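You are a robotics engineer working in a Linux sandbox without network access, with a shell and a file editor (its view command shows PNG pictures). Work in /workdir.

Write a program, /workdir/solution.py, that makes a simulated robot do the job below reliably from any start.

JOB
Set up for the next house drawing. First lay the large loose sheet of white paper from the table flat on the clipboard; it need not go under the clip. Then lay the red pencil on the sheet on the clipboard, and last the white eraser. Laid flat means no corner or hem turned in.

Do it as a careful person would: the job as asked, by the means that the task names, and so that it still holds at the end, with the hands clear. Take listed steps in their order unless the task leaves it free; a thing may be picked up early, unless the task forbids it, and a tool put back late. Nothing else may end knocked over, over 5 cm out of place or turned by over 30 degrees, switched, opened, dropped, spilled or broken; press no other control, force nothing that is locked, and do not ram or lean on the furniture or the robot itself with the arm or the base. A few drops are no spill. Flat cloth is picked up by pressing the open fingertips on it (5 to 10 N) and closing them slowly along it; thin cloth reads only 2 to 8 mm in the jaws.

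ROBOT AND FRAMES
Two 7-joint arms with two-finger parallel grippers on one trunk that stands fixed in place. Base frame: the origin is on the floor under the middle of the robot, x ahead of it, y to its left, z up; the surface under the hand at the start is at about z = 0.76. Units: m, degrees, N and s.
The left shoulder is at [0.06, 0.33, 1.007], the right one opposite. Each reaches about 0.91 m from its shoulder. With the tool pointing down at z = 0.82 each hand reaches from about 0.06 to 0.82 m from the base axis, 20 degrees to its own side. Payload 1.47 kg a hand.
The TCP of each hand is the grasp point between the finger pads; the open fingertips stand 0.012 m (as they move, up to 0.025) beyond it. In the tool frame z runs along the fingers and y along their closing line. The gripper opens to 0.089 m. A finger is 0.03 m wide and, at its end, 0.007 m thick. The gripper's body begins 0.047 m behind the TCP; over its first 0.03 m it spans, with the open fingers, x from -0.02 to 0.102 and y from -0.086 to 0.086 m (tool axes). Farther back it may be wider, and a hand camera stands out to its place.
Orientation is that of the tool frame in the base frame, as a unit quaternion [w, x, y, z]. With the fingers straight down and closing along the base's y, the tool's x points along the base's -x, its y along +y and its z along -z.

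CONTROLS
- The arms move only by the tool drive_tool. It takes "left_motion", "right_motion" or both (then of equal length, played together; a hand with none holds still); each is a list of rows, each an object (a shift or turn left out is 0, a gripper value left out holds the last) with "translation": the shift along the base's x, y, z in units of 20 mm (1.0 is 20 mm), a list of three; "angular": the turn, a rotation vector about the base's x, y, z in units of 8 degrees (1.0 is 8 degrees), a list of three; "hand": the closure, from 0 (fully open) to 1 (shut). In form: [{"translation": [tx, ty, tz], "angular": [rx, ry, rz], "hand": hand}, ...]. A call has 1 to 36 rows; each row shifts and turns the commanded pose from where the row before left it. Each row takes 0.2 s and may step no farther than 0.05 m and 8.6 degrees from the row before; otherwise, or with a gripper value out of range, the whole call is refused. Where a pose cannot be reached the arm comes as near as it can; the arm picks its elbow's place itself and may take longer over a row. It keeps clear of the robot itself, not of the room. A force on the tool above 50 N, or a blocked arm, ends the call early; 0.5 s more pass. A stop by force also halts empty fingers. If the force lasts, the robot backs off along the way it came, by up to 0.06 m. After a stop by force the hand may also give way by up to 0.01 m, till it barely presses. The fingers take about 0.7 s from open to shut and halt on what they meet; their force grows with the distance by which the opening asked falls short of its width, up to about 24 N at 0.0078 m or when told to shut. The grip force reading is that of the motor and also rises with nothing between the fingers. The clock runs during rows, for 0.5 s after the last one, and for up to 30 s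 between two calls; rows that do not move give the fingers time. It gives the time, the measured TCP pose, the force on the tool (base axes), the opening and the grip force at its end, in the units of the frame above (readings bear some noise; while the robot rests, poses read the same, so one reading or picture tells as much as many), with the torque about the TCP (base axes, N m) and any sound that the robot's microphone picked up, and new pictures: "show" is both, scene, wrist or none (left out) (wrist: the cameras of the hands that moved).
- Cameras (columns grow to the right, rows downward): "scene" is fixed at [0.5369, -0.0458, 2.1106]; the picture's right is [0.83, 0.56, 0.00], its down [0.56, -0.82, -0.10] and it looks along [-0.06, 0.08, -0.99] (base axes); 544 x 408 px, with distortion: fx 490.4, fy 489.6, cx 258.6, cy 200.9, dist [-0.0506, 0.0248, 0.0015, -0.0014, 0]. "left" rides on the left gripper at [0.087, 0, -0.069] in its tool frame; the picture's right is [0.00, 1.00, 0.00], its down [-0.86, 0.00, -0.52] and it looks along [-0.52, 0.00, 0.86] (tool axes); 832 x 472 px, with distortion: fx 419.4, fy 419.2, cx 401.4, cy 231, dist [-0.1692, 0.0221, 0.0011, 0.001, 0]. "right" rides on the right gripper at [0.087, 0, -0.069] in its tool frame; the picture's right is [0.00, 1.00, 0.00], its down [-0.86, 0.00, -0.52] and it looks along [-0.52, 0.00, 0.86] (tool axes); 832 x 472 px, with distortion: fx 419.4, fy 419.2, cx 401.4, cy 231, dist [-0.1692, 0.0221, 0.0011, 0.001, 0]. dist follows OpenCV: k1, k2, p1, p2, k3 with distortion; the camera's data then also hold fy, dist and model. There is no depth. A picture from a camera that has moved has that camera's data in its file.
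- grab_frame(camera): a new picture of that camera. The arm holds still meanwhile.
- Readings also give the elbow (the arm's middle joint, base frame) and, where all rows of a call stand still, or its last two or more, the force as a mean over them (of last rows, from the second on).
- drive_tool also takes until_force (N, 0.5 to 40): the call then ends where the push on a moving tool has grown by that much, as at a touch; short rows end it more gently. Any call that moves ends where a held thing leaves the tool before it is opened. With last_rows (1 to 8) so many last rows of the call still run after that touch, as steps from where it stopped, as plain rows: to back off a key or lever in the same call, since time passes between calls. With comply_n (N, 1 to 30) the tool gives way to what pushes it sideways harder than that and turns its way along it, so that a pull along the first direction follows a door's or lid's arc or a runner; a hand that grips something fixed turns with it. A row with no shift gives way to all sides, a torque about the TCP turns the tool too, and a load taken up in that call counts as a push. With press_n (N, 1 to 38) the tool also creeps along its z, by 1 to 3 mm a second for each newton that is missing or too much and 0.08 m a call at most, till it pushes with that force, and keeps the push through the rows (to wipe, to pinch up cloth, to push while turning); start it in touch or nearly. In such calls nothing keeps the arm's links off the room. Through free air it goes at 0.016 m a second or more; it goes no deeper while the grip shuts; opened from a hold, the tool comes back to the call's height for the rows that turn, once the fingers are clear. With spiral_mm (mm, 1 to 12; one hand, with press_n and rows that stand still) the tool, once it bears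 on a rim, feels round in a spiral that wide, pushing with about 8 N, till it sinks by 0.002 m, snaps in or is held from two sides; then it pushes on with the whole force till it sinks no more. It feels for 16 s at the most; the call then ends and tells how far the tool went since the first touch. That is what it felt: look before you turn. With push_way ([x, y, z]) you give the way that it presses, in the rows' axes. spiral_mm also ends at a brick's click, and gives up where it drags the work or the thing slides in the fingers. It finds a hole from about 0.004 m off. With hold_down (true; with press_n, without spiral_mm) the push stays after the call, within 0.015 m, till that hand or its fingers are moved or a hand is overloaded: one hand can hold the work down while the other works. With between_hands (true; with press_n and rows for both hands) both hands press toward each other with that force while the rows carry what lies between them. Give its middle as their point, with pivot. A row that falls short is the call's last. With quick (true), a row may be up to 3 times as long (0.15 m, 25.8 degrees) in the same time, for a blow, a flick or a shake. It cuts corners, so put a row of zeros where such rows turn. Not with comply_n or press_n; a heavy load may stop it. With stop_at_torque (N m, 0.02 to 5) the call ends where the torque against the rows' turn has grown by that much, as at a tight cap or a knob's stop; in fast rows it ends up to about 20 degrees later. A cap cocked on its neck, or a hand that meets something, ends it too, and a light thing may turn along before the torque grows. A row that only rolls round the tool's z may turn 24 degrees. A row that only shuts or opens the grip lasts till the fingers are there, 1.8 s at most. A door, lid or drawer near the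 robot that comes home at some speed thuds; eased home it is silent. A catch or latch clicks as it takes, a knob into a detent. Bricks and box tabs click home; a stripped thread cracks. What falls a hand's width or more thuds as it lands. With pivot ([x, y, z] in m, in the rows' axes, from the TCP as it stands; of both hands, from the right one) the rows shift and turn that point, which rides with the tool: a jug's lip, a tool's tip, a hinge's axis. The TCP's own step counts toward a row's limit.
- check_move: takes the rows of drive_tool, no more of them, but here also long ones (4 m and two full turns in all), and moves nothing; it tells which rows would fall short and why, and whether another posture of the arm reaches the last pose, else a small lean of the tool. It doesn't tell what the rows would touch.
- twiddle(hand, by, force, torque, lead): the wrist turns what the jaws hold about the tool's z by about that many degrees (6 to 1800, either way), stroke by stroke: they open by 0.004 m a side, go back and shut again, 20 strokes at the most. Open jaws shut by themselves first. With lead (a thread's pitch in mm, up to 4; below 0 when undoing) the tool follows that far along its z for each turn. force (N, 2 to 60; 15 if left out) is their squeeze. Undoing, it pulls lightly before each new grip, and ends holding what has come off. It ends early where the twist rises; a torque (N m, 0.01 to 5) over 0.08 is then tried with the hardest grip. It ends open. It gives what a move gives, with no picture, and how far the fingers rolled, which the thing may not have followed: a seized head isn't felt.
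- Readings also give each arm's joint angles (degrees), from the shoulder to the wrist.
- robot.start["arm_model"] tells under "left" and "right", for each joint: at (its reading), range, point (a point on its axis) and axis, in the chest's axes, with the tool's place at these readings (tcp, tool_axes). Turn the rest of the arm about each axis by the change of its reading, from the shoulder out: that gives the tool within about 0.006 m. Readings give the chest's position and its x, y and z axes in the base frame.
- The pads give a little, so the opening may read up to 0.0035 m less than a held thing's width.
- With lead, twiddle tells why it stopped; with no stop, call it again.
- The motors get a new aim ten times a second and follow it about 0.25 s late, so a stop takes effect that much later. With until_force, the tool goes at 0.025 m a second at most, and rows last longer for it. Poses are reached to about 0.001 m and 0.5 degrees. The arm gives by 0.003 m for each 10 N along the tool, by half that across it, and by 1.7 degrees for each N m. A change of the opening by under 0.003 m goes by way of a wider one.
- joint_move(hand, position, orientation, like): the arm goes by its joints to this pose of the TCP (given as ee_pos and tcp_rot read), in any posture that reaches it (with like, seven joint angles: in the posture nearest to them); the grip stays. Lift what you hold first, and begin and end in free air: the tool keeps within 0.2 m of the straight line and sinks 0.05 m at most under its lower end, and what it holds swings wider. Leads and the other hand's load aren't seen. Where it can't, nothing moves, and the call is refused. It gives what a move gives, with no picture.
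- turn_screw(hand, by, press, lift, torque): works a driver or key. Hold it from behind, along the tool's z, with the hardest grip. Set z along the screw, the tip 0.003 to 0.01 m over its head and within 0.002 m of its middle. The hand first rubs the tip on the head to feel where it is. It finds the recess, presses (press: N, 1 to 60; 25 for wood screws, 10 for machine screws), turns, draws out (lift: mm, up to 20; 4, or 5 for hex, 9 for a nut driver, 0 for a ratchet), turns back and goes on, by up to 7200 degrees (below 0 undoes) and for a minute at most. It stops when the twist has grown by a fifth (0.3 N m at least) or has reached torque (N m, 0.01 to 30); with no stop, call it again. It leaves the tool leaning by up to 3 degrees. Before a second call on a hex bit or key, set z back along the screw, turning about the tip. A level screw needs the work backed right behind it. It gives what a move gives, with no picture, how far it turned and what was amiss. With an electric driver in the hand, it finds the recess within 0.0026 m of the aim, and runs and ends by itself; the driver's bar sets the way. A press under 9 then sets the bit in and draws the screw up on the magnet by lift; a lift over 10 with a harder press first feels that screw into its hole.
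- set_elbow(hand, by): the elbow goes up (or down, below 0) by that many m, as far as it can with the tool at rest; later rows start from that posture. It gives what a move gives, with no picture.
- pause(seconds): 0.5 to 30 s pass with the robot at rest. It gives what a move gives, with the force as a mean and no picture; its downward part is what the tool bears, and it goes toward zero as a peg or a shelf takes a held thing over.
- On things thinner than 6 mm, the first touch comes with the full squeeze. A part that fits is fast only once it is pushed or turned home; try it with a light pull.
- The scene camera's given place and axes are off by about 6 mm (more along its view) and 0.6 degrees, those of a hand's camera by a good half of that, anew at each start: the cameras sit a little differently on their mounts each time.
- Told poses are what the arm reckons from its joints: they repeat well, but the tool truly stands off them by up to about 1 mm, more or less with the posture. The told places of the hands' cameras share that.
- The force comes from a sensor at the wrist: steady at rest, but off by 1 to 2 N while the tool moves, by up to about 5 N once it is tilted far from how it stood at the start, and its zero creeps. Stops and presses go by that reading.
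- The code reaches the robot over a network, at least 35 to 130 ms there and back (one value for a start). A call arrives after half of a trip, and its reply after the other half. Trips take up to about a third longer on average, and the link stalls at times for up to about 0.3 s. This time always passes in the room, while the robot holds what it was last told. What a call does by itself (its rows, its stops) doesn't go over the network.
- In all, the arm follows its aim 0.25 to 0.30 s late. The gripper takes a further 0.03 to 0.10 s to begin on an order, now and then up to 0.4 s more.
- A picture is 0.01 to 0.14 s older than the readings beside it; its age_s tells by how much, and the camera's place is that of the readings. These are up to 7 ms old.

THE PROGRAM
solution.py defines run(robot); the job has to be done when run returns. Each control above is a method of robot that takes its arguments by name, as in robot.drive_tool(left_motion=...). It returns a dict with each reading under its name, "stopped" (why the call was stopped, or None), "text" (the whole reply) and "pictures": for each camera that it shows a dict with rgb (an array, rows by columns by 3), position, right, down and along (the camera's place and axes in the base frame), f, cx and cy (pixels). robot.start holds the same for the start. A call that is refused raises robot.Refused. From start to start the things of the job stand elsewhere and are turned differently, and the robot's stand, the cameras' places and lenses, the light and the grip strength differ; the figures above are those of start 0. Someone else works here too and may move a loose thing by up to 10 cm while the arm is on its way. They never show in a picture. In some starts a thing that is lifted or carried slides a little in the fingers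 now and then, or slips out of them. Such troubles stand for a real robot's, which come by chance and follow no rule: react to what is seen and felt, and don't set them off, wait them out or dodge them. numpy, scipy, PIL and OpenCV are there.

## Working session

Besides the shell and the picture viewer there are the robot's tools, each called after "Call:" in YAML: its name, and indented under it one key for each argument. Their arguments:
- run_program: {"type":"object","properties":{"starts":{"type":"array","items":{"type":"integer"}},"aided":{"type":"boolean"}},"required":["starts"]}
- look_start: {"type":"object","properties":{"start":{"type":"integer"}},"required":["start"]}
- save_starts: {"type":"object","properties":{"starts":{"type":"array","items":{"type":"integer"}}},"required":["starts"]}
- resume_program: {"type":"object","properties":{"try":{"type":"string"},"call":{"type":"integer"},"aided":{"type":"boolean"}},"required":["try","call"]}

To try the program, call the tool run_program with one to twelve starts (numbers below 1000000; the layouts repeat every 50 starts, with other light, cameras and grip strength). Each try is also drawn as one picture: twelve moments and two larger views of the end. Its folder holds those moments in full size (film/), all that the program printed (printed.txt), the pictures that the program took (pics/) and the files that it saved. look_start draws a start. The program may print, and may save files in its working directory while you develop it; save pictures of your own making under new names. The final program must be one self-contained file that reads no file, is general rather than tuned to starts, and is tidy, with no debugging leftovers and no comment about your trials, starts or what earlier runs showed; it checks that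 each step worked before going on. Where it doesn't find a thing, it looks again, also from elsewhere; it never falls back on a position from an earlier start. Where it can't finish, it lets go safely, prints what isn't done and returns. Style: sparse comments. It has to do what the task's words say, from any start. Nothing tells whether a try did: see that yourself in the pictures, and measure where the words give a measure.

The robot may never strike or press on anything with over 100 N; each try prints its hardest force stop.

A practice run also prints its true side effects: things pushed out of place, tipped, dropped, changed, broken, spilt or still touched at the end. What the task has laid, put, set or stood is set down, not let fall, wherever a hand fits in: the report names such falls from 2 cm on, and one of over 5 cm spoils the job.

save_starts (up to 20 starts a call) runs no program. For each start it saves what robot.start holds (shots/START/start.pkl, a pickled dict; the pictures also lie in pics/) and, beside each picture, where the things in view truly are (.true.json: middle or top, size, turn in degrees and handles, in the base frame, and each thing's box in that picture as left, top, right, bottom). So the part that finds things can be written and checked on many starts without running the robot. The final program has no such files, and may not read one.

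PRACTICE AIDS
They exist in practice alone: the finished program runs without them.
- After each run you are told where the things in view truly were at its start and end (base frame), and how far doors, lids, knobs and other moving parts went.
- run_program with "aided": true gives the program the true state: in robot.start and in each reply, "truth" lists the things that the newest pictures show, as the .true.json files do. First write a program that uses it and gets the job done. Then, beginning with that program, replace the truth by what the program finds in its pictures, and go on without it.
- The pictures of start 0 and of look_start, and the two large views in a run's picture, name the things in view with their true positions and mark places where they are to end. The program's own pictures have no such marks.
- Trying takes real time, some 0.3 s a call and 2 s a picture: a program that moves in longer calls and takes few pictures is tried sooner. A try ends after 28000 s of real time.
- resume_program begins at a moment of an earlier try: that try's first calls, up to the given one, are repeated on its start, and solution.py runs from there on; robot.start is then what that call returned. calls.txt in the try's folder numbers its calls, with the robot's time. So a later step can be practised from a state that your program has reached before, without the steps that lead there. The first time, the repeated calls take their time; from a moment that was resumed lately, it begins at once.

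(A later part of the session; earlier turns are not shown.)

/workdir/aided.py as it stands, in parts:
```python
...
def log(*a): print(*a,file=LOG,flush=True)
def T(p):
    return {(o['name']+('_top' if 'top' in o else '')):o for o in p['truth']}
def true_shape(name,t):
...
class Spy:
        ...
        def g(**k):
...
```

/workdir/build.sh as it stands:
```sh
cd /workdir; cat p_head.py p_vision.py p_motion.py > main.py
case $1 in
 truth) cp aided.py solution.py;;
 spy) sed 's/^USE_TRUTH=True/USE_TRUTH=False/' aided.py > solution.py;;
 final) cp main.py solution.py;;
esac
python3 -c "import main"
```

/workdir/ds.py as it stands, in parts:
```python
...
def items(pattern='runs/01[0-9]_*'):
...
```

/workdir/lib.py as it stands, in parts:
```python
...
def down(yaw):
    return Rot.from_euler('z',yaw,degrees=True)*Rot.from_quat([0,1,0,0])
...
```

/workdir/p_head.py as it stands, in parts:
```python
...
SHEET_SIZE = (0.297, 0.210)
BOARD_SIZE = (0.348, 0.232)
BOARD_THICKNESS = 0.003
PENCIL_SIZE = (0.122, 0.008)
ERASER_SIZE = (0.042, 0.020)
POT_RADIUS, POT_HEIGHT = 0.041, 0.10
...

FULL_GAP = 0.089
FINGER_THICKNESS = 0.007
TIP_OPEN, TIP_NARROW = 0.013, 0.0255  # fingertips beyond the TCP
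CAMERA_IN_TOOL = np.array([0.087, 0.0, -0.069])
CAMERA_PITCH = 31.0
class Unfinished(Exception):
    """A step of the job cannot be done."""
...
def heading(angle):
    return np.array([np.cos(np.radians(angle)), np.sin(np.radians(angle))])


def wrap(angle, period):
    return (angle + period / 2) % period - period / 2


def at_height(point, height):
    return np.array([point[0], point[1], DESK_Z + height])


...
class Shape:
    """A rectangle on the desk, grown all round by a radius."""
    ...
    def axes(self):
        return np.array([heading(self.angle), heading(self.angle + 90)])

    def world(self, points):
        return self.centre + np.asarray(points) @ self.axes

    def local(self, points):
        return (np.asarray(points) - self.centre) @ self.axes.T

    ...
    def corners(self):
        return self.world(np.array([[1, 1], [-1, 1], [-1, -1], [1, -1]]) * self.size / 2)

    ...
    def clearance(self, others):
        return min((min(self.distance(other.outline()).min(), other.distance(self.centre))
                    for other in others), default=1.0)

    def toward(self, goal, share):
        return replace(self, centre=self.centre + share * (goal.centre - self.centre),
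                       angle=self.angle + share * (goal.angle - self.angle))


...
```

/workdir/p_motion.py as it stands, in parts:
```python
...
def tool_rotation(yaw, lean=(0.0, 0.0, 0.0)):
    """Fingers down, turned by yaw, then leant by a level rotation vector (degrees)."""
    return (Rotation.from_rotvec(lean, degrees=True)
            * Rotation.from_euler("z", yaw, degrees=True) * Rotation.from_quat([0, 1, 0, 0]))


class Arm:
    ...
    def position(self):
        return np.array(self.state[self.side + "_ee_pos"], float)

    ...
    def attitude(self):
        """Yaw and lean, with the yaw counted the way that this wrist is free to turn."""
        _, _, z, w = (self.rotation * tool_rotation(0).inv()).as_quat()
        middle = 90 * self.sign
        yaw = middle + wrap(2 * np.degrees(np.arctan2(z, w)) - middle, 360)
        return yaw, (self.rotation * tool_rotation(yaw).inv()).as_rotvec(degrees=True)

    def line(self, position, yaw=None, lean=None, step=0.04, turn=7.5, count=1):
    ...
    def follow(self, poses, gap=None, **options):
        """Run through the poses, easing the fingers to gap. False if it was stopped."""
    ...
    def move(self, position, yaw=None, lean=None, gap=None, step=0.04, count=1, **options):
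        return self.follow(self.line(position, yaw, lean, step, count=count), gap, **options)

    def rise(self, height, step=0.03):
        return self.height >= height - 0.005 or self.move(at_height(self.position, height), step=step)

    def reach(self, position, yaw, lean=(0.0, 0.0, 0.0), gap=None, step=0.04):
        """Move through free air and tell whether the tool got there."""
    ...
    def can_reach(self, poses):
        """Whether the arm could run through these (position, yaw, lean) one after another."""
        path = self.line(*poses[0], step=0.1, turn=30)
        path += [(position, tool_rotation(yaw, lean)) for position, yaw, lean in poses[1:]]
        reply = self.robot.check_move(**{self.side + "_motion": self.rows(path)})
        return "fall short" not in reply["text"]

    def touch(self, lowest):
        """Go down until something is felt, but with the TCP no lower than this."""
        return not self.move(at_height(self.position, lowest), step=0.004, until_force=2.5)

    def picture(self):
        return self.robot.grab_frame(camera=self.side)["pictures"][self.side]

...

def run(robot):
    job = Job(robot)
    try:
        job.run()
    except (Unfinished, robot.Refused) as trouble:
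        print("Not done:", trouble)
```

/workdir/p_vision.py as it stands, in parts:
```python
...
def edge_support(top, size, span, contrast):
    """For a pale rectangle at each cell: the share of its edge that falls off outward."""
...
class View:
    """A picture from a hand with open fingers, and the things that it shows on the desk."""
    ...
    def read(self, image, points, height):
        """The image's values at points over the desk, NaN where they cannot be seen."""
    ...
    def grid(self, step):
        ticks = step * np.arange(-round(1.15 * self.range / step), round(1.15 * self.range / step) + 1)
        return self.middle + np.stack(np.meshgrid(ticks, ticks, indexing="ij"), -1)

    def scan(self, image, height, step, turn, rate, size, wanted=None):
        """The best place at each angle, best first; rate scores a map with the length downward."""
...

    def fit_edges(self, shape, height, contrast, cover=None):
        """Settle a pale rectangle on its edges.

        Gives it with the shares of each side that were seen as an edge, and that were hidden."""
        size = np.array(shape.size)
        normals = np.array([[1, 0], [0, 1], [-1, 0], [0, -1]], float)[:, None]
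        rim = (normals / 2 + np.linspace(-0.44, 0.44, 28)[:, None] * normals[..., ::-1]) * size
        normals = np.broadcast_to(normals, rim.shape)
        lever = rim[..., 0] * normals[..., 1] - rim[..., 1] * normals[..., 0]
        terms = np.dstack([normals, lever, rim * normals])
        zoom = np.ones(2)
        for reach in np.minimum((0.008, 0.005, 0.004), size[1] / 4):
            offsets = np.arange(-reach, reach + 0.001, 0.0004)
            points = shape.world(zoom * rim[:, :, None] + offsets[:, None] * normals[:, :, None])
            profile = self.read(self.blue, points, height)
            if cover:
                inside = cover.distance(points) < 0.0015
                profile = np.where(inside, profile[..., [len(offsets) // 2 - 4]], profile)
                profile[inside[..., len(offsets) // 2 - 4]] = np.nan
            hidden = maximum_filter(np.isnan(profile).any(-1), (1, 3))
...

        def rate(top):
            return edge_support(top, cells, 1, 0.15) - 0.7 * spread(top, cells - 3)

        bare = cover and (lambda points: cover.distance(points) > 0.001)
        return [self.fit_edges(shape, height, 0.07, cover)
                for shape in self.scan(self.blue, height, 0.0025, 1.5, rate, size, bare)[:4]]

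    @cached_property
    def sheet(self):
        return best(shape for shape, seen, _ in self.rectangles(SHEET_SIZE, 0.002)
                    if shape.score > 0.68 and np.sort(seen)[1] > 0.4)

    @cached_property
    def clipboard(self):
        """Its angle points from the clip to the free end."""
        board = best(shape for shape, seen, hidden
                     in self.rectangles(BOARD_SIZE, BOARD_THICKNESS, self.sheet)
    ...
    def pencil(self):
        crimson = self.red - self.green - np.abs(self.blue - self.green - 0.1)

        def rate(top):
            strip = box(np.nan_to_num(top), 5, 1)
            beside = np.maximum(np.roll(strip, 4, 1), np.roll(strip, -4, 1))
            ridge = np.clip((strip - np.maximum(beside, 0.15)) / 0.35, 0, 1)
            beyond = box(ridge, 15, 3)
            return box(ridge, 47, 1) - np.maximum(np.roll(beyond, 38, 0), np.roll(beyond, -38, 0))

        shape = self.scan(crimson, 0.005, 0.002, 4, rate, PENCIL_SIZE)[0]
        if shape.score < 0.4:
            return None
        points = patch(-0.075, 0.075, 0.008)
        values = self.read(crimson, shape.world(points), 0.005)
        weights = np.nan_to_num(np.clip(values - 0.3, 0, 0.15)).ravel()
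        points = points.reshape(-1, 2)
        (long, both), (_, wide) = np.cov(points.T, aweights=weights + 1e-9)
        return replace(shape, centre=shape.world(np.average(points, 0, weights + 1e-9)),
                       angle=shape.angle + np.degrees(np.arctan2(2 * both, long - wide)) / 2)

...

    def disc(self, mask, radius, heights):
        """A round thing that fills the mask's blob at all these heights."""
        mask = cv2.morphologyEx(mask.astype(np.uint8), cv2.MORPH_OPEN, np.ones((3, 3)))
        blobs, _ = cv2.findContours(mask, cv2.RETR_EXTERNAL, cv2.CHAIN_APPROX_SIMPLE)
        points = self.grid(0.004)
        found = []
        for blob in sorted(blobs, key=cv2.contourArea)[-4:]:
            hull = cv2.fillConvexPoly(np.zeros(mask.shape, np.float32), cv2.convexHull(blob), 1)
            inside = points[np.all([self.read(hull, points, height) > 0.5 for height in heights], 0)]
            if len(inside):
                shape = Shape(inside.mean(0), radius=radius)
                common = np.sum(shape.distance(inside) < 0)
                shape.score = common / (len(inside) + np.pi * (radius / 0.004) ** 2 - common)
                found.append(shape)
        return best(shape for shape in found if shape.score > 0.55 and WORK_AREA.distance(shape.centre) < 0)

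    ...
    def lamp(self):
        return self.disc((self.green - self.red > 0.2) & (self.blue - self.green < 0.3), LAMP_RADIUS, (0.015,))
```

View /workdir/v/a.png

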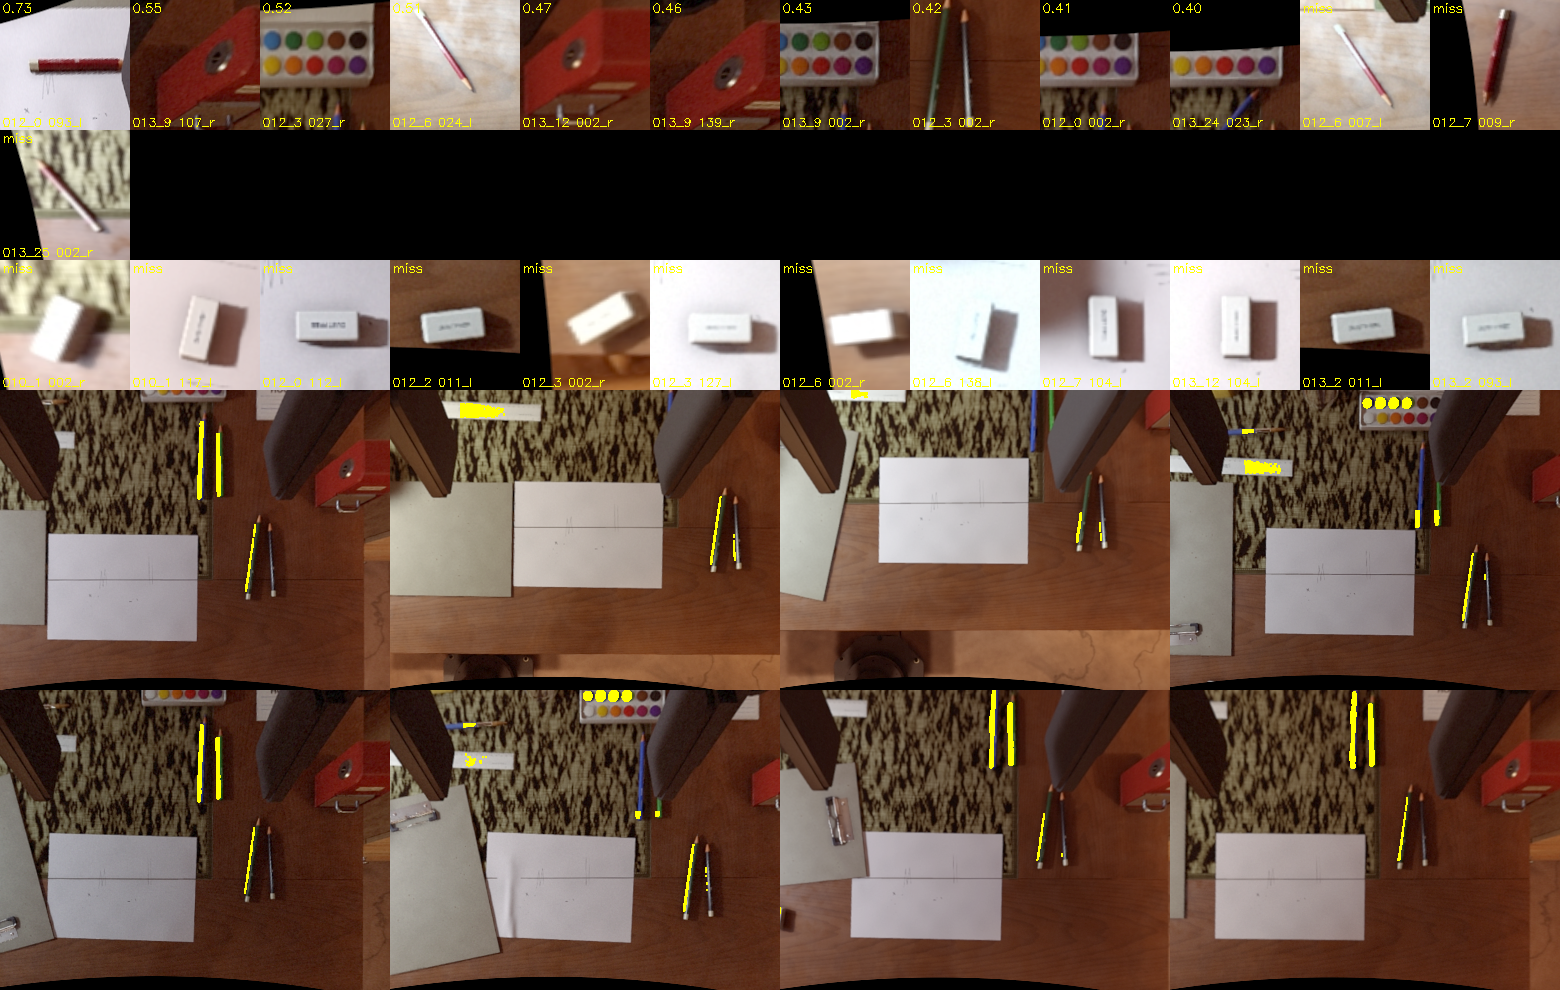

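```bash
cd /workdir && cp p_motion.py old_motion.py && python3 - <<'E'
s=open('p_vision.py').read()
s=s.replace("if shape.score < 0.4:","if shape.score < 0.6:")
s=s.replace("def fit_edges(self, shape, height, contrast, cover=None):","def fit_edges(self, shape, height, contrast, cover=None, slack=0.008):")
s=s.replace("np.minimum((0.008, 0.005, 0.004), size[1] / 4)","np.minimum((slack, 0.005, 0.004), size[1] / 4)")
s=s.replace("if shape.score > 0.68 and np.sort(seen)[1] > 0.4","if shape.score > 0.58 and np.sort(seen)[1] > 0.4")
a=s.index("    @cached_property\n    def eraser_on_sheet"); b=s.index("    def disc(")
s=s[:a]+'''    def eraser_on(self, sheet):
        """White on white, it shows only by its shaded sides and its shadow."""
        cells = np.array(ERASER_SIZE) / 0.001 - 2

        def rate(top):
            darkest = cv2.erode(np.nan_to_num(top, nan=9), np.ones((3, 3)))
            top = np.where(np.isnan(top), np.nan, darkest)
            return (edge_support(top, cells, 2, 0.08) + edge_support(top, cells, 3, 0.4)) / 2

        def paper(points):
            bare = self.pencil.distance(points) > 0.012 if self.pencil else True
            return bare & (sheet.distance(points) < -0.012)

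        grey = (self.red + self.green + self.blue) / 3
        shape = self.scan(grey, 0.015, 0.001, 7.5, rate, ERASER_SIZE, paper)[0]
        return shape if shape.score > 0.4 else None

    @cached_property
    def clutter(self):
        """Points of the green and blue things about the sheet."""
        if not self.sheet:
            return np.empty((0, 2))
        points = self.grid(0.002)
        cool = self.read(np.maximum(self.green - self.red, self.blue - self.red - 0.22), points, 0.004)
        beside = self.sheet.distance(points)
        mask = (cool > np.nanmedian(cool[beside < 0]) + 0.04) & (beside > 0.004) & (beside < 0.25)
        mask = cv2.morphologyEx(mask.astype(np.uint8), cv2.MORPH_OPEN, np.ones((2, 2)))
        return np.unique(np.round(points[mask > 0] / 0.005), axis=0) * 0.005

'''+s[b:]
open('p_vision.py','w').write(s)
h=open('p_head.py').read()
h=h.replace("BOARD_THICKNESS = 0.003\n","BOARD_THICKNESS = 0.003\nCLIP_SIZE, CLIP_HEIGHT, CLIP_FROM_MIDDLE = (0.05, 0.11), 0.009, 0.131\n")
h=h.replace("FULL_GAP = 0.089\n","LEFT_SHOULDER = np.array([0.06, 0.33])\nPOSTURE = [50, -20, -20, 120, -8, 80, -150]\nFULL_GAP = 0.089\n")
open('p_head.py','w').write(h)
m=open('old_motion.py').read()
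arm=m[:m.index("    def picture(self):")].lstrip()
arm=arm.replace('''    def touch(self, lowest):
        """Go down until something is felt, but with the TCP no lower than this."""
        return not self.move(at_height(self.position, lowest), step=0.004, until_force=2.5)
''','''    def touch(self, depth, force=2.5):
        """Go down by this much at most and tell whether something was felt."""
        return not self.move(self.position - [0, 0, depth], step=0.004, until_force=force)

    def glide(self, shift, turn=0.0):
        """Slide and turn the fingertips, keeping them pressed down."""
        poses = self.line(self.position + np.append(shift, 0), self.attitude()[0] + turn,
                          step=0.01, turn=6, count=3)
        return self.follow(poses, press_n=4)

    def press(self, point, yaw, force=4, **options):
        """Set the open fingertips on a flat thing."""
        self.rise(0.15)
        return (self.reach(at_height(point, 0.15), yaw, gap=FULL_GAP)
                and self.reach(at_height(point, 0.07), yaw)
                and not self.touch(0.04, 8) and self.touch(0.025)
                and self.move(self.position, count=2, press_n=force, **options))
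''')
open('p_motion.py','w').write(arm+'''    def view(self):
        return View(self.robot.grab_frame(camera=self.side)["pictures"][self.side])

    def look(self, spot, height=0.44):
        """A view of a spot from above, from a place well clear of the desk's things."""
        eye = at_height([np.clip(spot[0] - 0.08, 0.22, 0.40),
                         np.clip(spot[1], *((0.0, 0.28) if self.sign > 0 else (-0.46, -0.24)))],
                        height)
        ahead = np.degrees(np.arctan2(spot[0] - eye[0], height)) + 3
        lean = (0.0, np.clip(CAMERA_PITCH - ahead, -10, 25), 0.0)
        rotation = tool_rotation(0, lean)
        place = eye - rotation.apply(CAMERA_IN_TOOL)
        twist = (self.rotation * rotation.inv()).magnitude()
        if np.linalg.norm(place - self.position) > 0.03 or twist > 0.1 or self.gap < FULL_GAP - 0.005:
            self.rise(0.15)
            self.move(place, 0, lean, FULL_GAP)
        if self.state[self.side + "_joint angles"][6] > 0:  # wound the way that hampers the wrist
            self.state = self.robot.joint_move(hand=self.side, position=place.tolist(), like=POSTURE,
                                               orientation=np.roll(rotation.as_quat(), 1).tolist())
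            self.move(self.position, gap=FULL_GAP, count=4)
        return self.view()


# ---------------------------------------------------------------- the job

THINGS = ("sheet", "clipboard", "pencil", "eraser", "pot", "lamp")
SURVEY = [(0.60, -0.46), (0.48, -0.32), (0.30, 0.28), (0.60, 0.26), (0.46, 0.03)]

ARCH_GAP, ARCH_FROM_EDGE = 0.072, 0.15
SCOOP_TILT, SCOOP_GAP, SCOOP_DEPTH, SCOOP_RISE = 50.0, 0.045, 0.017, 0.008
DRAG_HEIGHT, RELEASE_HEIGHT = 0.045, 0.014
ITEM_GAP = {"pencil": 0.034, "eraser": 0.046}
HELD_GAP = {"pencil": (0.004, 0.011), "eraser": (0.008, 0.024)}
CARRY_HEIGHT = 0.022


def clip_of(board):
    return Shape(board.world([-CLIP_FROM_MIDDLE, 0]), board.angle, CLIP_SIZE)


def sheet_goal(board, sheet):
    """The sheet squarely on the board, its foot just inside the end away from the clip.

    A sheet that already lies in front of the clip stays there, as it would not slide over it."""
    along = (BOARD_SIZE[0] - SHEET_SIZE[0]) / 2 - 0.002
    before_clip = (SHEET_SIZE[0] + CLIP_SIZE[0]) / 2 - CLIP_FROM_MIDDLE
    offset = board.local(sheet.centre)
    if before_clip - 0.003 < offset[0] < before_clip + 0.03 and abs(offset[1]) < 0.04:
        along = before_clip + 0.002
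    return replace(sheet, centre=board.world([along, 0]),
                   angle=sheet.angle + wrap(board.angle - sheet.angle, 180))


def misfit(shape, other):
    """Shift and turn between two places of a thing."""
    return np.linalg.norm(shape.centre - other.centre), abs(wrap(shape.angle - other.angle, 180))


def scoop_pose(edge, outward, depth, height, gap):
    """The tilted hand with its lower fingertip depth under an edge and height over the desk."""
    yaw = outward - 90
    lean = np.append(-SCOOP_TILT * heading(yaw), 0)
    rotation = tool_rotation(yaw, lean)
    pad = rotation.apply([0, gap / 2, TIP_NARROW])
    lowest = rotation.apply([0, gap / 2 + FINGER_THICKNESS, TIP_NARROW])
    return at_height(edge - depth * heading(outward) - pad[:2], height - lowest[2]), yaw, lean


@dataclass
class Grasp:
    """Where the fingertips meet on the desk, and how the hand stands over them."""
    point: np.ndarray
    yaw: float
    lean: np.ndarray

    def pose(self, height):
        tips = tool_rotation(self.yaw, self.lean).apply([0, 0, TIP_NARROW])
        return at_height(self.point, height) - tips, self.yaw, self.lean

    def outline(self):
        """What the hand and its camera cover up to the pot's height."""
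        middle = self.pose(0)[0][:2]
        middle = middle + 2.5 * (middle - self.point)
        return [Shape(middle, self.yaw, (0.05, 0.14)),
                Shape(middle - 0.055 * heading(self.yaw), self.yaw, (0.11, 0.05))]

    def wrist(self):
        return Shape(self.point - tool_rotation(self.yaw, self.lean).apply([0, 0, 0.28])[:2], radius=0.065)

    def moved(self, point, yaw):
        turn = Rotation.from_euler("z", yaw - self.yaw, degrees=True)
        return Grasp(point, yaw, turn.apply(self.lean))


class Job:
    def __init__(self, robot):
        self.left, self.right = Arm(robot, "left"), Arm(robot, "right")
        self.seen = {}
        self.carried = set()
        self.clutter = np.empty((0, 2))
        self.sheet_home = None

    # ------------------------------------------------------------ looking

    def look(self, spot, height=0.44):
        return (self.right if spot[1] < -0.15 else self.left).look(spot, height)

    def find(self, view, name):
        shape = getattr(view, name)
        if not shape and name == "eraser" and name in self.carried:
            shape = view.eraser_on(view.sheet or self.seen["sheet"])
        if shape and name == "clipboard" and shape.score < 0.5 and name in self.seen:
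            before = self.seen[name].angle
            shape = replace(shape, angle=before + wrap(shape.angle - before, 180))
        return shape

    def survey(self):
        views = [self.look(spot, 0.47) for spot in SURVEY]
        for name in THINGS:
            found = [(shape.score - 0.3 * np.linalg.norm(shape.centre - view.middle), shape)
                     for view in views if (shape := getattr(view, name))]
            if found:
                self.seen[name] = max(found, key=lambda entry: entry[0])[1]
        self.clutter = np.vstack([view.clutter for view in views[:2]])
        for shape in self.known(*THINGS):
            self.clutter = self.clutter[shape.distance(self.clutter) > 0.012]

    def locate(self, name):
        """Look for a thing where it was last seen, then all over the desk."""
        places = [((x, y), 0.45) for x in (0.42, 0.58, 0.28)
                  for y in ((-0.32, 0.0, 0.28) if name == "sheet" else (0.28, 0.0, -0.32))]
        if name in self.seen:
            last = self.seen[name].centre
            places = [(last, 0.44), (last + [-0.08, -0.1], 0.36)] + places
        for spot, height in places:
            shape = self.find(self.look(spot, height), name)
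            if shape and np.linalg.norm(shape.centre - spot) > 0.06:
                shape = self.find(self.look(shape.centre), name) or shape
            if shape:
                self.seen[name] = shape
                return shape
        raise Unfinished(f"the {name} was not found")

    def known(self, *names):
        return [self.seen[name] for name in names if name in self.seen]

    def sheet_is_at(self, place):
        """Whether the left hand's camera sees the sheet there, past the right hand."""
        view = self.left.look([place.centre[0], max(place.centre[1] + 0.3, 0)])
        shape, seen, _ = view.fit_edges(place, 0.002, 0.07, slack=0.016)
        shift, turn = misfit(shape, place)
        return min(seen[::2].max(), seen[1::2].max()) > 0.2 and shift < 0.016 and turn < 5

    # ------------------------------------------------------------ the sheet

    def plan_turn(self, sheet, goal):
        """A pivot near the sheet's first place and a turn about it that sweeps nothing away."""
        board = self.seen["clipboard"].outline()
        things = np.vstack([self.clutter, board]
                           + [shape.outline() for shape in self.known("pencil", "eraser", "pot")])
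        steps = np.arange(-0.1, 0.101, 0.01)
        shifts = np.stack(np.meshgrid(steps, steps), -1).reshape(-1, 1, 2)
        turn = goal.angle - sheet.angle
        plans = []
        for angle in (turn, turn - np.copysign(180, turn)):
            if abs(angle) < 115:
                sweep = [Shape(self.sheet_home, sheet.angle + part, SHEET_SIZE)
                         for part in np.linspace(0, angle, 20)]
                room = np.min([place.distance(things - shifts).min(1) for place in sweep], 0)
                margin = sweep[-1].distance(board - shifts).min(1)
                cost = (np.linalg.norm(shifts[:, 0], axis=1) + 1e-4 * abs(angle)
                        + 5 * np.maximum(0.015 - room, 0) + 3 * np.maximum(0.035 - margin, 0))
                plans.append((cost.min(), self.sheet_home + shifts[cost.argmin(), 0], angle))
        return min(plans, key=lambda plan: plan[0])[1:]

    def ready_sheet(self, sheet, goal, trust):
        """Slide the sheet clear of the clipboard and turn it square to it."""
        left, right, board = self.left, self.right, self.seen["clipboard"]
        pivot, turn = self.plan_turn(sheet, goal)
        if "sheet" not in self.carried and board.clearance([sheet]) < 0.004:
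            # The sheet's end may lie under the clipboard, which must not come along.
            left.press(board.centre + [0, 0.05], 90 if abs(board.axes[0, 1]) > 0.7 else 20,
                       force=3, hold_down=True)
        slid = right.press(sheet.centre, min(0.0, -turn)) and right.glide(pivot - sheet.centre)
        left.rise(0.15)
        if slid:
            self.seen["sheet"] = sheet = replace(sheet, centre=pivot)
            slid = self.sheet_is_at(sheet) or trust
        slid = slid and right.glide(np.zeros(2), turn)
        right.rise(0.15)
        return slid

    def nudge_sheet(self, sheet, goal):
        turn = goal.angle - sheet.angle
        if self.left.press(sheet.centre, 25):
            self.left.glide(goal.centre - sheet.centre, turn)
            self.seen["sheet"] = goal
        self.left.rise(0.15)

    def choose_hold(self, sheet, goal):
        """The point on the sheet's left edge to take it by, and that edge's outward angle."""
        quarter = round((110 - sheet.angle) / 90)
        across, along = SHEET_SIZE if quarter % 2 == 0 else SHEET_SIZE[::-1]
        outward = 90 * quarter

        def cost(hold):
            hands = [Shape(place.world(hold + 0.09 * heading(outward) + 0.03 * heading(outward + 90)),
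                           place.angle + outward, (0.20, 0.15))
                     for place in (sheet, sheet.toward(goal, 0.7), goal)]
            finger = Shape(sheet.world(hold + 0.02 * heading(outward)),
                           sheet.angle + outward, (0.06, 0.03))
            room = min(hand.clearance(self.known("pot", "lamp")) for hand in hands)
            return (0.1 * abs(hold @ heading(outward + 90)) + max(0.025 - room, 0)
                    + max(0.01 - finger.clearance(self.known("pencil", "eraser")), 0))

        limit = along / 2 - 0.06
        holds = [across / 2 * heading(outward) + offset * heading(outward + 90)
                 for offset in np.linspace(-limit, limit, 11)]
        return min(holds, key=cost), outward

    def take_sheet(self, sheet, edge, outward, trust):
        """Bow the sheet with the right hand and take its raised edge with the left."""
        left, right, board = self.left, self.right, self.seen["clipboard"]
        way = heading(outward)
        if not (right.press(edge - ARCH_FROM_EDGE * way, outward - 180)
                and (self.sheet_is_at(sheet) or trust)):
            return False
        finger = Shape(edge, outward, (0.04, 0.03))
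        low = 0.002 + (CLIP_HEIGHT if clip_of(board).clearance([finger]) < 0.004
                       else BOARD_THICKNESS if board.clearance([finger]) < 0.004 else 0)

        def pose(depth, height, gap=SCOOP_GAP):
            return scoop_pose(edge, outward, depth, height, gap)

        right.move(right.position, gap=ARCH_GAP, count=6, press_n=4, hold_down=True)
        under = (left.move(*pose(-0.03, 0.12), gap=SCOOP_GAP)
                 and left.reach(*pose(-0.012, low + 0.004), step=0.02)
                 and left.reach(*pose(0, low), step=0.006)
                 and left.reach(*pose(SCOOP_DEPTH, low), step=0.004))
        right.move(right.position, gap=FULL_GAP, count=6, press_n=4, hold_down=True)
        if under:
            left.move(*pose(SCOOP_DEPTH, low + SCOOP_RISE, 0), gap=0, count=8)
        right.move(at_height(right.position[:2] - 0.03 * way, 0.2))
        return under and left.gap > 0.0005

    def carry_sheet(self, sheet, goal, trust):
        left = self.left
        hold, outward = self.choose_hold(sheet, goal)

        def pose(place, height):
            return scoop_pose(place.world(hold), place.angle + outward, SCOOP_DEPTH, height, 0)

        held = self.take_sheet(sheet, sheet.world(hold), sheet.angle + outward, trust)
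        place = sheet
        if held:
            self.carried.add("sheet")
            self.right.move(at_height([0.38, min(self.right.position[1], -0.32)], 0.3), 0)
            start, end = sheet.world(hold), goal.world(hold)
            distance = max(np.linalg.norm(end - start), 0.04)
            # It comes down over the last stretch, so that its tail is never pushed back.
            arrived = (left.move(*pose(sheet, DRAG_HEIGHT), step=0.015)
                       and left.move(*pose(sheet.toward(goal, 1 - 0.04 / distance), DRAG_HEIGHT), step=0.02)
                       and left.move(*pose(goal, RELEASE_HEIGHT), step=0.012))
            gone = np.linalg.norm((left.position - pose(sheet, 0)[0])[:2])
            place = goal if arrived else sheet.toward(goal, min(gone / distance, 1))
            if not arrived and left.gap > 0.0005:
                left.move(*pose(place, RELEASE_HEIGHT), step=0.012)
        self.seen["sheet"] = place
        if left.height < 0.1:
            opening = left.rotation.apply([0, (left.gap - 0.02) / 2, 0])
            left.move(left.position + opening, gap=0.02, count=4)
            left.move(left.position + np.append(0.03 * heading(place.angle + outward), 0.004), step=0.008)
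        left.rise(0.16)
        self.right.rise(0.2)
        return held

    def lay_sheet(self):
        nudges, failures, readied = 0, 0, False
        for _ in range(12):
            board, sheet = self.locate("clipboard"), self.locate("sheet")
            if self.sheet_home is None:
                self.sheet_home = sheet.centre
            goal = sheet_goal(board, sheet)
            shift, turn = misfit(sheet, goal)
            if shift < (0.007, 0.01, 0.022)[min(nudges, 2)] and turn < 2 + 2 * nudges:
                return
            clear = "sheet" in self.carried or board.clearance([sheet]) > (0.004 if readied else 0.026)
            if shift < 0.045 and turn < 15 and nudges < 4:
                self.nudge_sheet(sheet, goal)
                nudges += 1
            elif turn > 22 or not clear:
                readied = self.ready_sheet(sheet, goal, failures > 1)
                failures = 0 if readied else failures + 1
            else:
                failures = 0 if self.carry_sheet(sheet, goal, failures > 1) else failures + 1
                nudges = 0
        raise Unfinished("the sheet does not lie square on the clipboard")

    # ------------------------------------------------------------ pencil and eraser

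    def choose_grasp(self, name, item):
        """The grasp in reach that keeps the hand clearest of what stands and lies around."""
        tall, lamps = self.known("pot", "lamp"), self.known("lamp")
        low = [shape for shape in self.known("clipboard", "pencil", "eraser")
               if shape is not self.seen[name] and shape.distance(item.centre) > 0]
        tilts = [(LEFT_SHOULDER, tilt) for tilt in (0, 7, 14, 20)] + [(lamp.centre, 14) for lamp in lamps]
        options = []
        for offset in (0, -0.015, 0.015, -0.03, 0.03) if name == "pencil" else (0,):
            point = item.world([offset, 0])
            fingers = Shape(point, item.angle, (0.03, ITEM_GAP[name] + 2 * FINGER_THICKNESS))
            for yaw in wrap(item.angle - 70, 180) + np.array([-110, 70, 250]):
                for origin, tilt in tilts if -70 < yaw < 215 else ():
                    away = (point - origin) / np.linalg.norm(point - origin)
                    grasp = Grasp(point, yaw, tilt * np.array([-away[1], away[0], 0]))
                    room = min([part.clearance(tall) for part in grasp.outline()]
                               + [grasp.wrist().clearance(lamps) + 0.015])
                    cost = (0.2 * abs(offset) + 1e-4 * abs(yaw - 70) + 1e-3 * tilt
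                            + 2 * max(0.02 - room, 0) + max(0.003 - fingers.clearance(low), 0))
                    options.append((cost, grasp))
        for _, grasp in sorted(options, key=lambda option: option[0]):
            if self.left.can_reach([grasp.pose(0.115), grasp.pose(0)]):
                return grasp
        raise Unfinished(f"the {name} is out of reach")

    def pick(self, name, trust):
        """Take a thing off the desk; gives the grasp, or None."""
        arm, item = self.left, self.seen[name]
        grasp = self.choose_grasp(name, item)
        arm.reach(*grasp.pose(0.115), gap=FULL_GAP)
        close = self.find(arm.view(), name)
        if close:
            self.seen[name] = close
            shift, turn = misfit(item, close)
            if shift > 0.02 or turn > 12:
                return None
            grasp = grasp.moved(close.world(item.local(grasp.point)) if abs(close.angle - item.angle) < 90
                                else close.world(-item.local(grasp.point)),
                                grasp.yaw + wrap(close.angle - grasp.yaw, 180))
        elif not trust:
            return None
        gap, (narrow, wide) = ITEM_GAP[name], HELD_GAP[name]
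        lengthwise, crosswise, _ = np.abs(tool_rotation(grasp.yaw, grasp.lean).as_matrix()[2])
        floor = grasp.pose(0.015 * lengthwise + (gap / 2 + FINGER_THICKNESS) * crosswise)[0][2]
        if (arm.move(*grasp.pose(0.095), gap=gap, count=3) and arm.reach(*grasp.pose(0.06))
                and not arm.touch(arm.position[2] - floor - 0.016, 8)
                and arm.touch(0.026) and arm.position[2] < floor + 0.005):
            arm.move(arm.position + [0, 0, 0.0015])
            arm.move(arm.position - [0, 0, crosswise * (gap - wide) / 2], gap=0, count=2)
            if narrow < arm.gap < wide:
                return grasp
            arm.move(arm.position + [0, 0, crosswise * gap / 2], gap=max(gap, arm.gap + 0.01), count=3)
        arm.rise(0.14)
        return None

    def item_spot(self, name):
        """Where on the sheet a thing goes, and the hand's yaw there."""
        sheet = self.seen["sheet"]
        yaw = wrap(sheet.angle - 55, 90) + 55
        others = self.known("eraser" if name == "pencil" else "pencil")
        side = -1 if name == "pencil" else 1
        spots = Shape(sheet.centre, yaw).world([[0, 0.035 * side], [0, -0.035 * side], [0.05, 0.05],
                                                [-0.05, -0.05], [0.05, -0.05], [-0.05, 0.05]])
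        return max(spots, key=lambda spot: min(Shape(spot, yaw, (0.05, 0.055)).clearance(others), 0.02)), yaw

    def carry_item(self, name, grasp):
        """Carry the held thing low over the desk, round the pot, and set it down."""
        arm = self.left
        spot, yaw = self.item_spot(name)
        offset = Shape(grasp.point, grasp.yaw).local(self.seen[name].centre)
        route = [grasp, grasp.moved(Shape(spot, yaw).world(-offset), yaw)]
        for pot in self.known("pot"):
            path = [grasp.moved(grasp.point + share * (route[-1].point - grasp.point),
                                grasp.yaw + share * (yaw - grasp.yaw)) for share in np.linspace(0, 1, 12)]
            room = [min(part.clearance([pot]) for part in step.outline()) for step in path]
            if min(room) < min(0.025, room[0] - 0.003):
                front = min(pot.centre[0] - POT_RADIUS - 0.14, grasp.point[0])
                route[1:1] = [grasp.moved(np.array([front, grasp.point[1]]), grasp.yaw),
                              grasp.moved(np.array([front, spot[1]]), yaw)]
        held = arm.gap
        self.carried.add(name)
        for step in route:
            if not arm.move(*step.pose(CARRY_HEIGHT), step=0.025) or arm.gap < held / 2:
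                break
        if arm.gap > held / 2:
            arm.touch(CARRY_HEIGHT + 0.006)
            arm.move(arm.position + [0, 0, 0.0007])
            arm.move(arm.position, gap=held + 0.016, count=5)
        self.seen[name] = replace(self.seen[name], centre=arm.position[:2])
        arm.move(at_height(arm.position, 0.08), step=0.015)
        arm.rise(0.15)

    def lies_on_sheet(self, name):
        return self.seen["sheet"].distance(self.locate(name).corners()).max() < -0.008

    def lay_item(self, name):
        failures = 0
        for _ in range(8):
            if self.lies_on_sheet(name):
                return
            grasp = self.pick(name, failures > 0)
            failures = 0 if grasp else failures + 1
            if grasp:
                self.carry_item(name, grasp)
                last = self.seen[name]
                self.locate("sheet")
                self.seen[name] = last
        raise Unfinished(f"the {name} does not lie on the sheet")

    # ------------------------------------------------------------ all of it

    def run(self):
        self.survey()
        self.lay_sheet()
        for _ in range(3):
            self.lay_item("pencil")
            self.lay_item("eraser")
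            board, sheet = self.locate("clipboard"), self.locate("sheet")
            if misfit(sheet, sheet_goal(board, sheet))[0] > 0.035:
                raise Unfinished("the sheet has moved off its place on the clipboard")
            if self.lies_on_sheet("pencil"):
                return
        raise Unfinished("the pencil does not stay on the sheet")

    def let_go(self):
        for arm in (self.left, self.right):
            if arm.height < 0.1 and arm.gap < 0.03:
                arm.touch(max(arm.height - TIP_NARROW, 0) + 0.003)
                arm.move(arm.position, gap=arm.gap + 0.02, count=5)
            arm.rise(0.2)


def run(robot):
    job = Job(robot)
    try:
        job.run()
    except (Unfinished, robot.Refused) as trouble:
        print("Not done:", trouble)
        job.let_go()
''')
a=open('aided.py').read()
a=a[:a.index("def run(robot):")]+'''def run(robot):
    find=M.Job.find
    def spy_find(self,view,name):
        s=find(self,view,name); g=true_shape(name,T(view.camera)) if view.camera.get('truth') else None
        log('   ? ',name,'NONE' if not s else f"{s.centre.round(3)} {s.angle:.1f} s{s.score:.2f}", f"err {((s.centre-g.centre)*1000).round(0)} {M.wrap(s.angle-g.angle,360 if name=='clipboard' else 180):.1f}" if s and g else '')
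        return s
    M.Job.find=spy_find
    at=M.Job.sheet_is_at
    def spy_at(self,p):
        r=at(self,p); log('   ?  sheet_is_at',r); return r
    M.Job.sheet_is_at=spy_at
    sv=M.Job.survey
    def spy_sv(self):
        sv(self); log('   ?  survey',{n:(s.centre.round(3).tolist(),round(float(s.score),2)) for n,s in self.seen.items()},len(self.clutter))
    M.Job.survey=spy_sv
    try: M.run(Spy(robot))
    finally: M.Job.find=find; M.Job.sheet_is_at=at; M.Job.survey=sv
'''
open('aided.py','w').write(a)
E
sh build.sh spy; python3 --version; python3 -m pyflakes main.py 2>&1 | head
```

```text
Python 3.13.15
python3.13: No module named pyflakes
```

Call:
run_program:
  starts: [9,24,4]
  aided: true

```text
start 9: the program ran to its end; ended at 198 s after 120 calls; force stops 0; side effects: none; picture: runs/015_start9/film.png
truly, at the start (base frame, m): scrap paper sheet middle [0.428, -0.237, 0.76], its own corners [[0.319, -0.383, 0.76], [0.529, -0.388, 0.76], [0.537, -0.092, 0.76], [0.327, -0.086, 0.76]], 100% lying open; clipboard top [0.483, 0.055, 0.763], turned 16.0 degrees; two B pencil middle [0.414, 0.331, 0.764], turned -18.0 degrees; eraser middle [0.296, 0.401, 0.766], turned 142.0 degrees; lamp head middle [0.55, 0.614, 1.061], turned to 0.0 degrees (shut -25.0, open 20.0); wire clip middle [0.35, 0.021, 0.765], turned to -0.8 degrees (shut -1.0, open 75.0); pencil pot middle [0.592, 0.307, 0.81], turned -90.0 degrees; clipboard middle [0.46, 0.052, 0.764], turned 16.0 degrees; lamp switch middle [0.518, 0.607, 0.793], turned to 10.0 degrees (shut -10.0, open 10.0)
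truly, at the end (base frame, m): scrap paper sheet middle [0.493, 0.039, 0.764], its own corners [[0.321, 0.097, 0.771], [0.381, -0.104, 0.766], [0.665, -0.02, 0.763], [0.605, 0.182, 0.763]], 100% lying open; clipboard top [0.484, 0.055, 0.763], turned 16.0 degrees; two B pencil middle [0.505, 0.012, 0.767], turned 16.0 degrees; eraser middle [0.476, 0.096, 0.769], turned 15.0 degrees; hard pencil middle [0.485, -0.5, 0.764], turned -8.0 degrees; clipboard middle [0.46, 0.052, 0.764], turned 16.0 degrees; soft pencil middle [0.48, -0.535, 0.764], turned 3.0 degrees; wire clip middle [0.35, 0.021, 0.765], turned to -0.8 degrees (shut -1.0, open 75.0); colour pencil middle [0.675, -0.435, 0.764], turned 1.0 degrees; colour pencil middle [0.685, -0.4, 0.764], turned -2.0 degrees; pencil pot middle [0.592, 0.307, 0.81], turned -90.0 degrees; long ruler middle [0.723, 0.01, 0.761], turned 88.0 degrees
truly, parts that move: lamp head turns from -25 (shut) to 20 (open) degrees: 0 at the start, 0 to 0 on the way, 0 at the end; wire clip turns from -1 (shut) to 75 (open) degrees: -0.8 at the start, -0.8 to -0.8 on the way, -0.8 at the end; lamp switch turns from -10 (shut) to 10 (open) degrees: 10 at the start, 10 to 10 on the way, 10 at the end; shavings drawer slides from 0 (shut) to 50 (open) mm: 0 at the start, 0 to 0 on the way, 0 at the end; ink pad lid turns from 0 (shut) to 172 (open) degrees: 172 at the start, 172 to 172 on the way, 172 at the end; sharpener crank turns from 0 (shut) to 360 (open) degrees: 0 at the start, 0 to 0 on the way, 0 at the end

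start 24: the program ran to its end; ended at 182 s after 117 calls; force stops 0; side effects: none; picture: runs/015_start24/film.png
truly, at the start (base frame, m): scrap paper sheet middle [0.426, -0.336, 0.76], its own corners [[0.315, -0.48, 0.76], [0.525, -0.489, 0.76], [0.538, -0.192, 0.76], [0.328, -0.184, 0.76]], 100% lying open; clipboard top [0.417, -0.072, 0.763], turned -167.0 degrees; two B pencil middle [0.206, 0.375, 0.764], turned 100.0 degrees; eraser middle [0.289, 0.227, 0.766], turned -59.0 degrees; clipboard middle [0.441, -0.07, 0.764], turned -167.0 degrees; wire clip middle [0.553, -0.046, 0.765], turned to -0.8 degrees (shut -1.0, open 75.0); pencil pot middle [0.554, 0.207, 0.81], turned -90.0 degrees; lamp head middle [0.55, 0.514, 1.061], turned to 0.0 degrees (shut -25.0, open 20.0); long ruler middle [0.685, -0.09, 0.761], turned 88.0 degrees; art brush middle [0.747, -0.12, 0.765], turned -87.0 degrees
truly, at the end (base frame, m): scrap paper sheet middle [0.415, -0.082, 0.764], its own corners [[0.252, -0.002, 0.763], [0.285, -0.209, 0.763], [0.578, -0.162, 0.766], [0.545, 0.045, 0.768]], 100% lying open; clipboard top [0.417, -0.072, 0.763], turned -167.0 degrees; two B pencil middle [0.427, -0.118, 0.767], turned 10.0 degrees; eraser middle [0.412, -0.04, 0.769], turned -168.0 degrees; hard pencil middle [0.447, -0.6, 0.764], turned -8.0 degrees; soft pencil middle [0.442, -0.635, 0.764], turned 3.0 degrees; clipboard middle [0.441, -0.07, 0.764], turned -167.0 degrees; wire clip middle [0.553, -0.046, 0.765], turned to -0.8 degrees (shut -1.0, open 75.0); colour pencil middle [0.637, -0.535, 0.764], turned 1.0 degrees; colour pencil middle [0.647, -0.5, 0.764], turned -2.0 degrees; pencil pot middle [0.554, 0.207, 0.81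], turned -90.0 degrees
truly, parts that move: wire clip turns from -1 (shut) to 75 (open) degrees: -0.8 at the start, -0.8 to -0.8 on the way, -0.8 at the end; lamp head turns from -25 (shut) to 20 (open) degrees: 0 at the start, 0 to 0 on the way, 0 at the end; lamp switch turns from -10 (shut) to 10 (open) degrees: 10 at the start, 10 to 10 on the way, 10 at the end; ink pad lid turns from 0 (shut) to 172 (open) degrees: 172 at the start, 172 to 172 on the way, 172 at the end; shavings drawer slides from 0 (shut) to 50 (open) mm: 0 at the start, 0 to 0 on the way, 0 at the end; paint box lid turns from 0 (shut) to 172 (open) degrees: 172 at the start, 172 to 172 on the way, 172 at the end; sharpener crank turns from 0 (shut) to 360 (open) degrees: 0 at the start, 0 to 0 on the way, 0 at the end

start 4: the program ran to its end; ended at 263 s after 171 calls; force stops 0; side effects: none; picture: runs/015_start4/film.png
truly, at the start (base frame, m): scrap paper sheet middle [0.48, -0.34, 0.76], its own corners [[0.374, -0.488, 0.76], [0.583, -0.49, 0.76], [0.587, -0.193, 0.76], [0.377, -0.191, 0.76]], 100% lying open; clipboard top [0.538, -0.012, 0.763], turned 90.0 degrees; two B pencil middle [0.407, 0.232, 0.764], turned -11.0 degrees; eraser middle [0.273, -0.019, 0.766], turned 44.0 degrees; pencil pot middle [0.624, 0.207, 0.81], turned -90.0 degrees; wire clip middle [0.532, -0.15, 0.766], turned to -0.8 degrees (shut -1.0, open 75.0); clipboard middle [0.534, -0.035, 0.764], turned 90.0 degrees; lamp switch middle [0.568, 0.507, 0.793], turned to 10.0 degrees (shut -10.0, open 10.0); broad set square middle [0.79, 0.269, 0.761], turned -82.0 degrees
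truly, at the end (base frame, m): scrap paper sheet middle [0.539, -0.011, 0.765], its own corners [[0.431, -0.157, 0.773], [0.641, -0.161, 0.766], [0.646, 0.136, 0.763], [0.436, 0.139, 0.763]], 100% lying open; clipboard top [0.538, -0.012, 0.763], turned 90.0 degrees; two B pencil middle [0.573, -0.012, 0.767], turned 89.0 degrees; eraser middle [0.504, -0.015, 0.769], turned 90.0 degrees; clipboard middle [0.534, -0.035, 0.764], turned 90.0 degrees; wire clip middle [0.532, -0.15, 0.765], turned to -0.8 degrees (shut -1.0, open 75.0); pencil pot middle [0.624, 0.207, 0.81], turned -90.0 degrees
truly, parts that move: wire clip turns from -1 (shut) to 75 (open) degrees: -0.8 at the start, -0.8 to -0.8 on the way, -0.8 at the end; lamp switch turns from -10 (shut) to 10 (open) degrees: 10 at the start, 10 to 10 on the way, 10 at the end; lamp head turns from -25 (shut) to 20 (open) degrees: 0 at the start, 0 to 0 on the way, 0 at the end; ink pad lid turns from 0 (shut) to 172 (open) degrees: 172 at the start, 172 to 172 on the way, 172 at the end; shavings drawer slides from 0 (shut) to 50 (open) mm: 0 at the start, 0 to 0 on the way, 0 at the end
```

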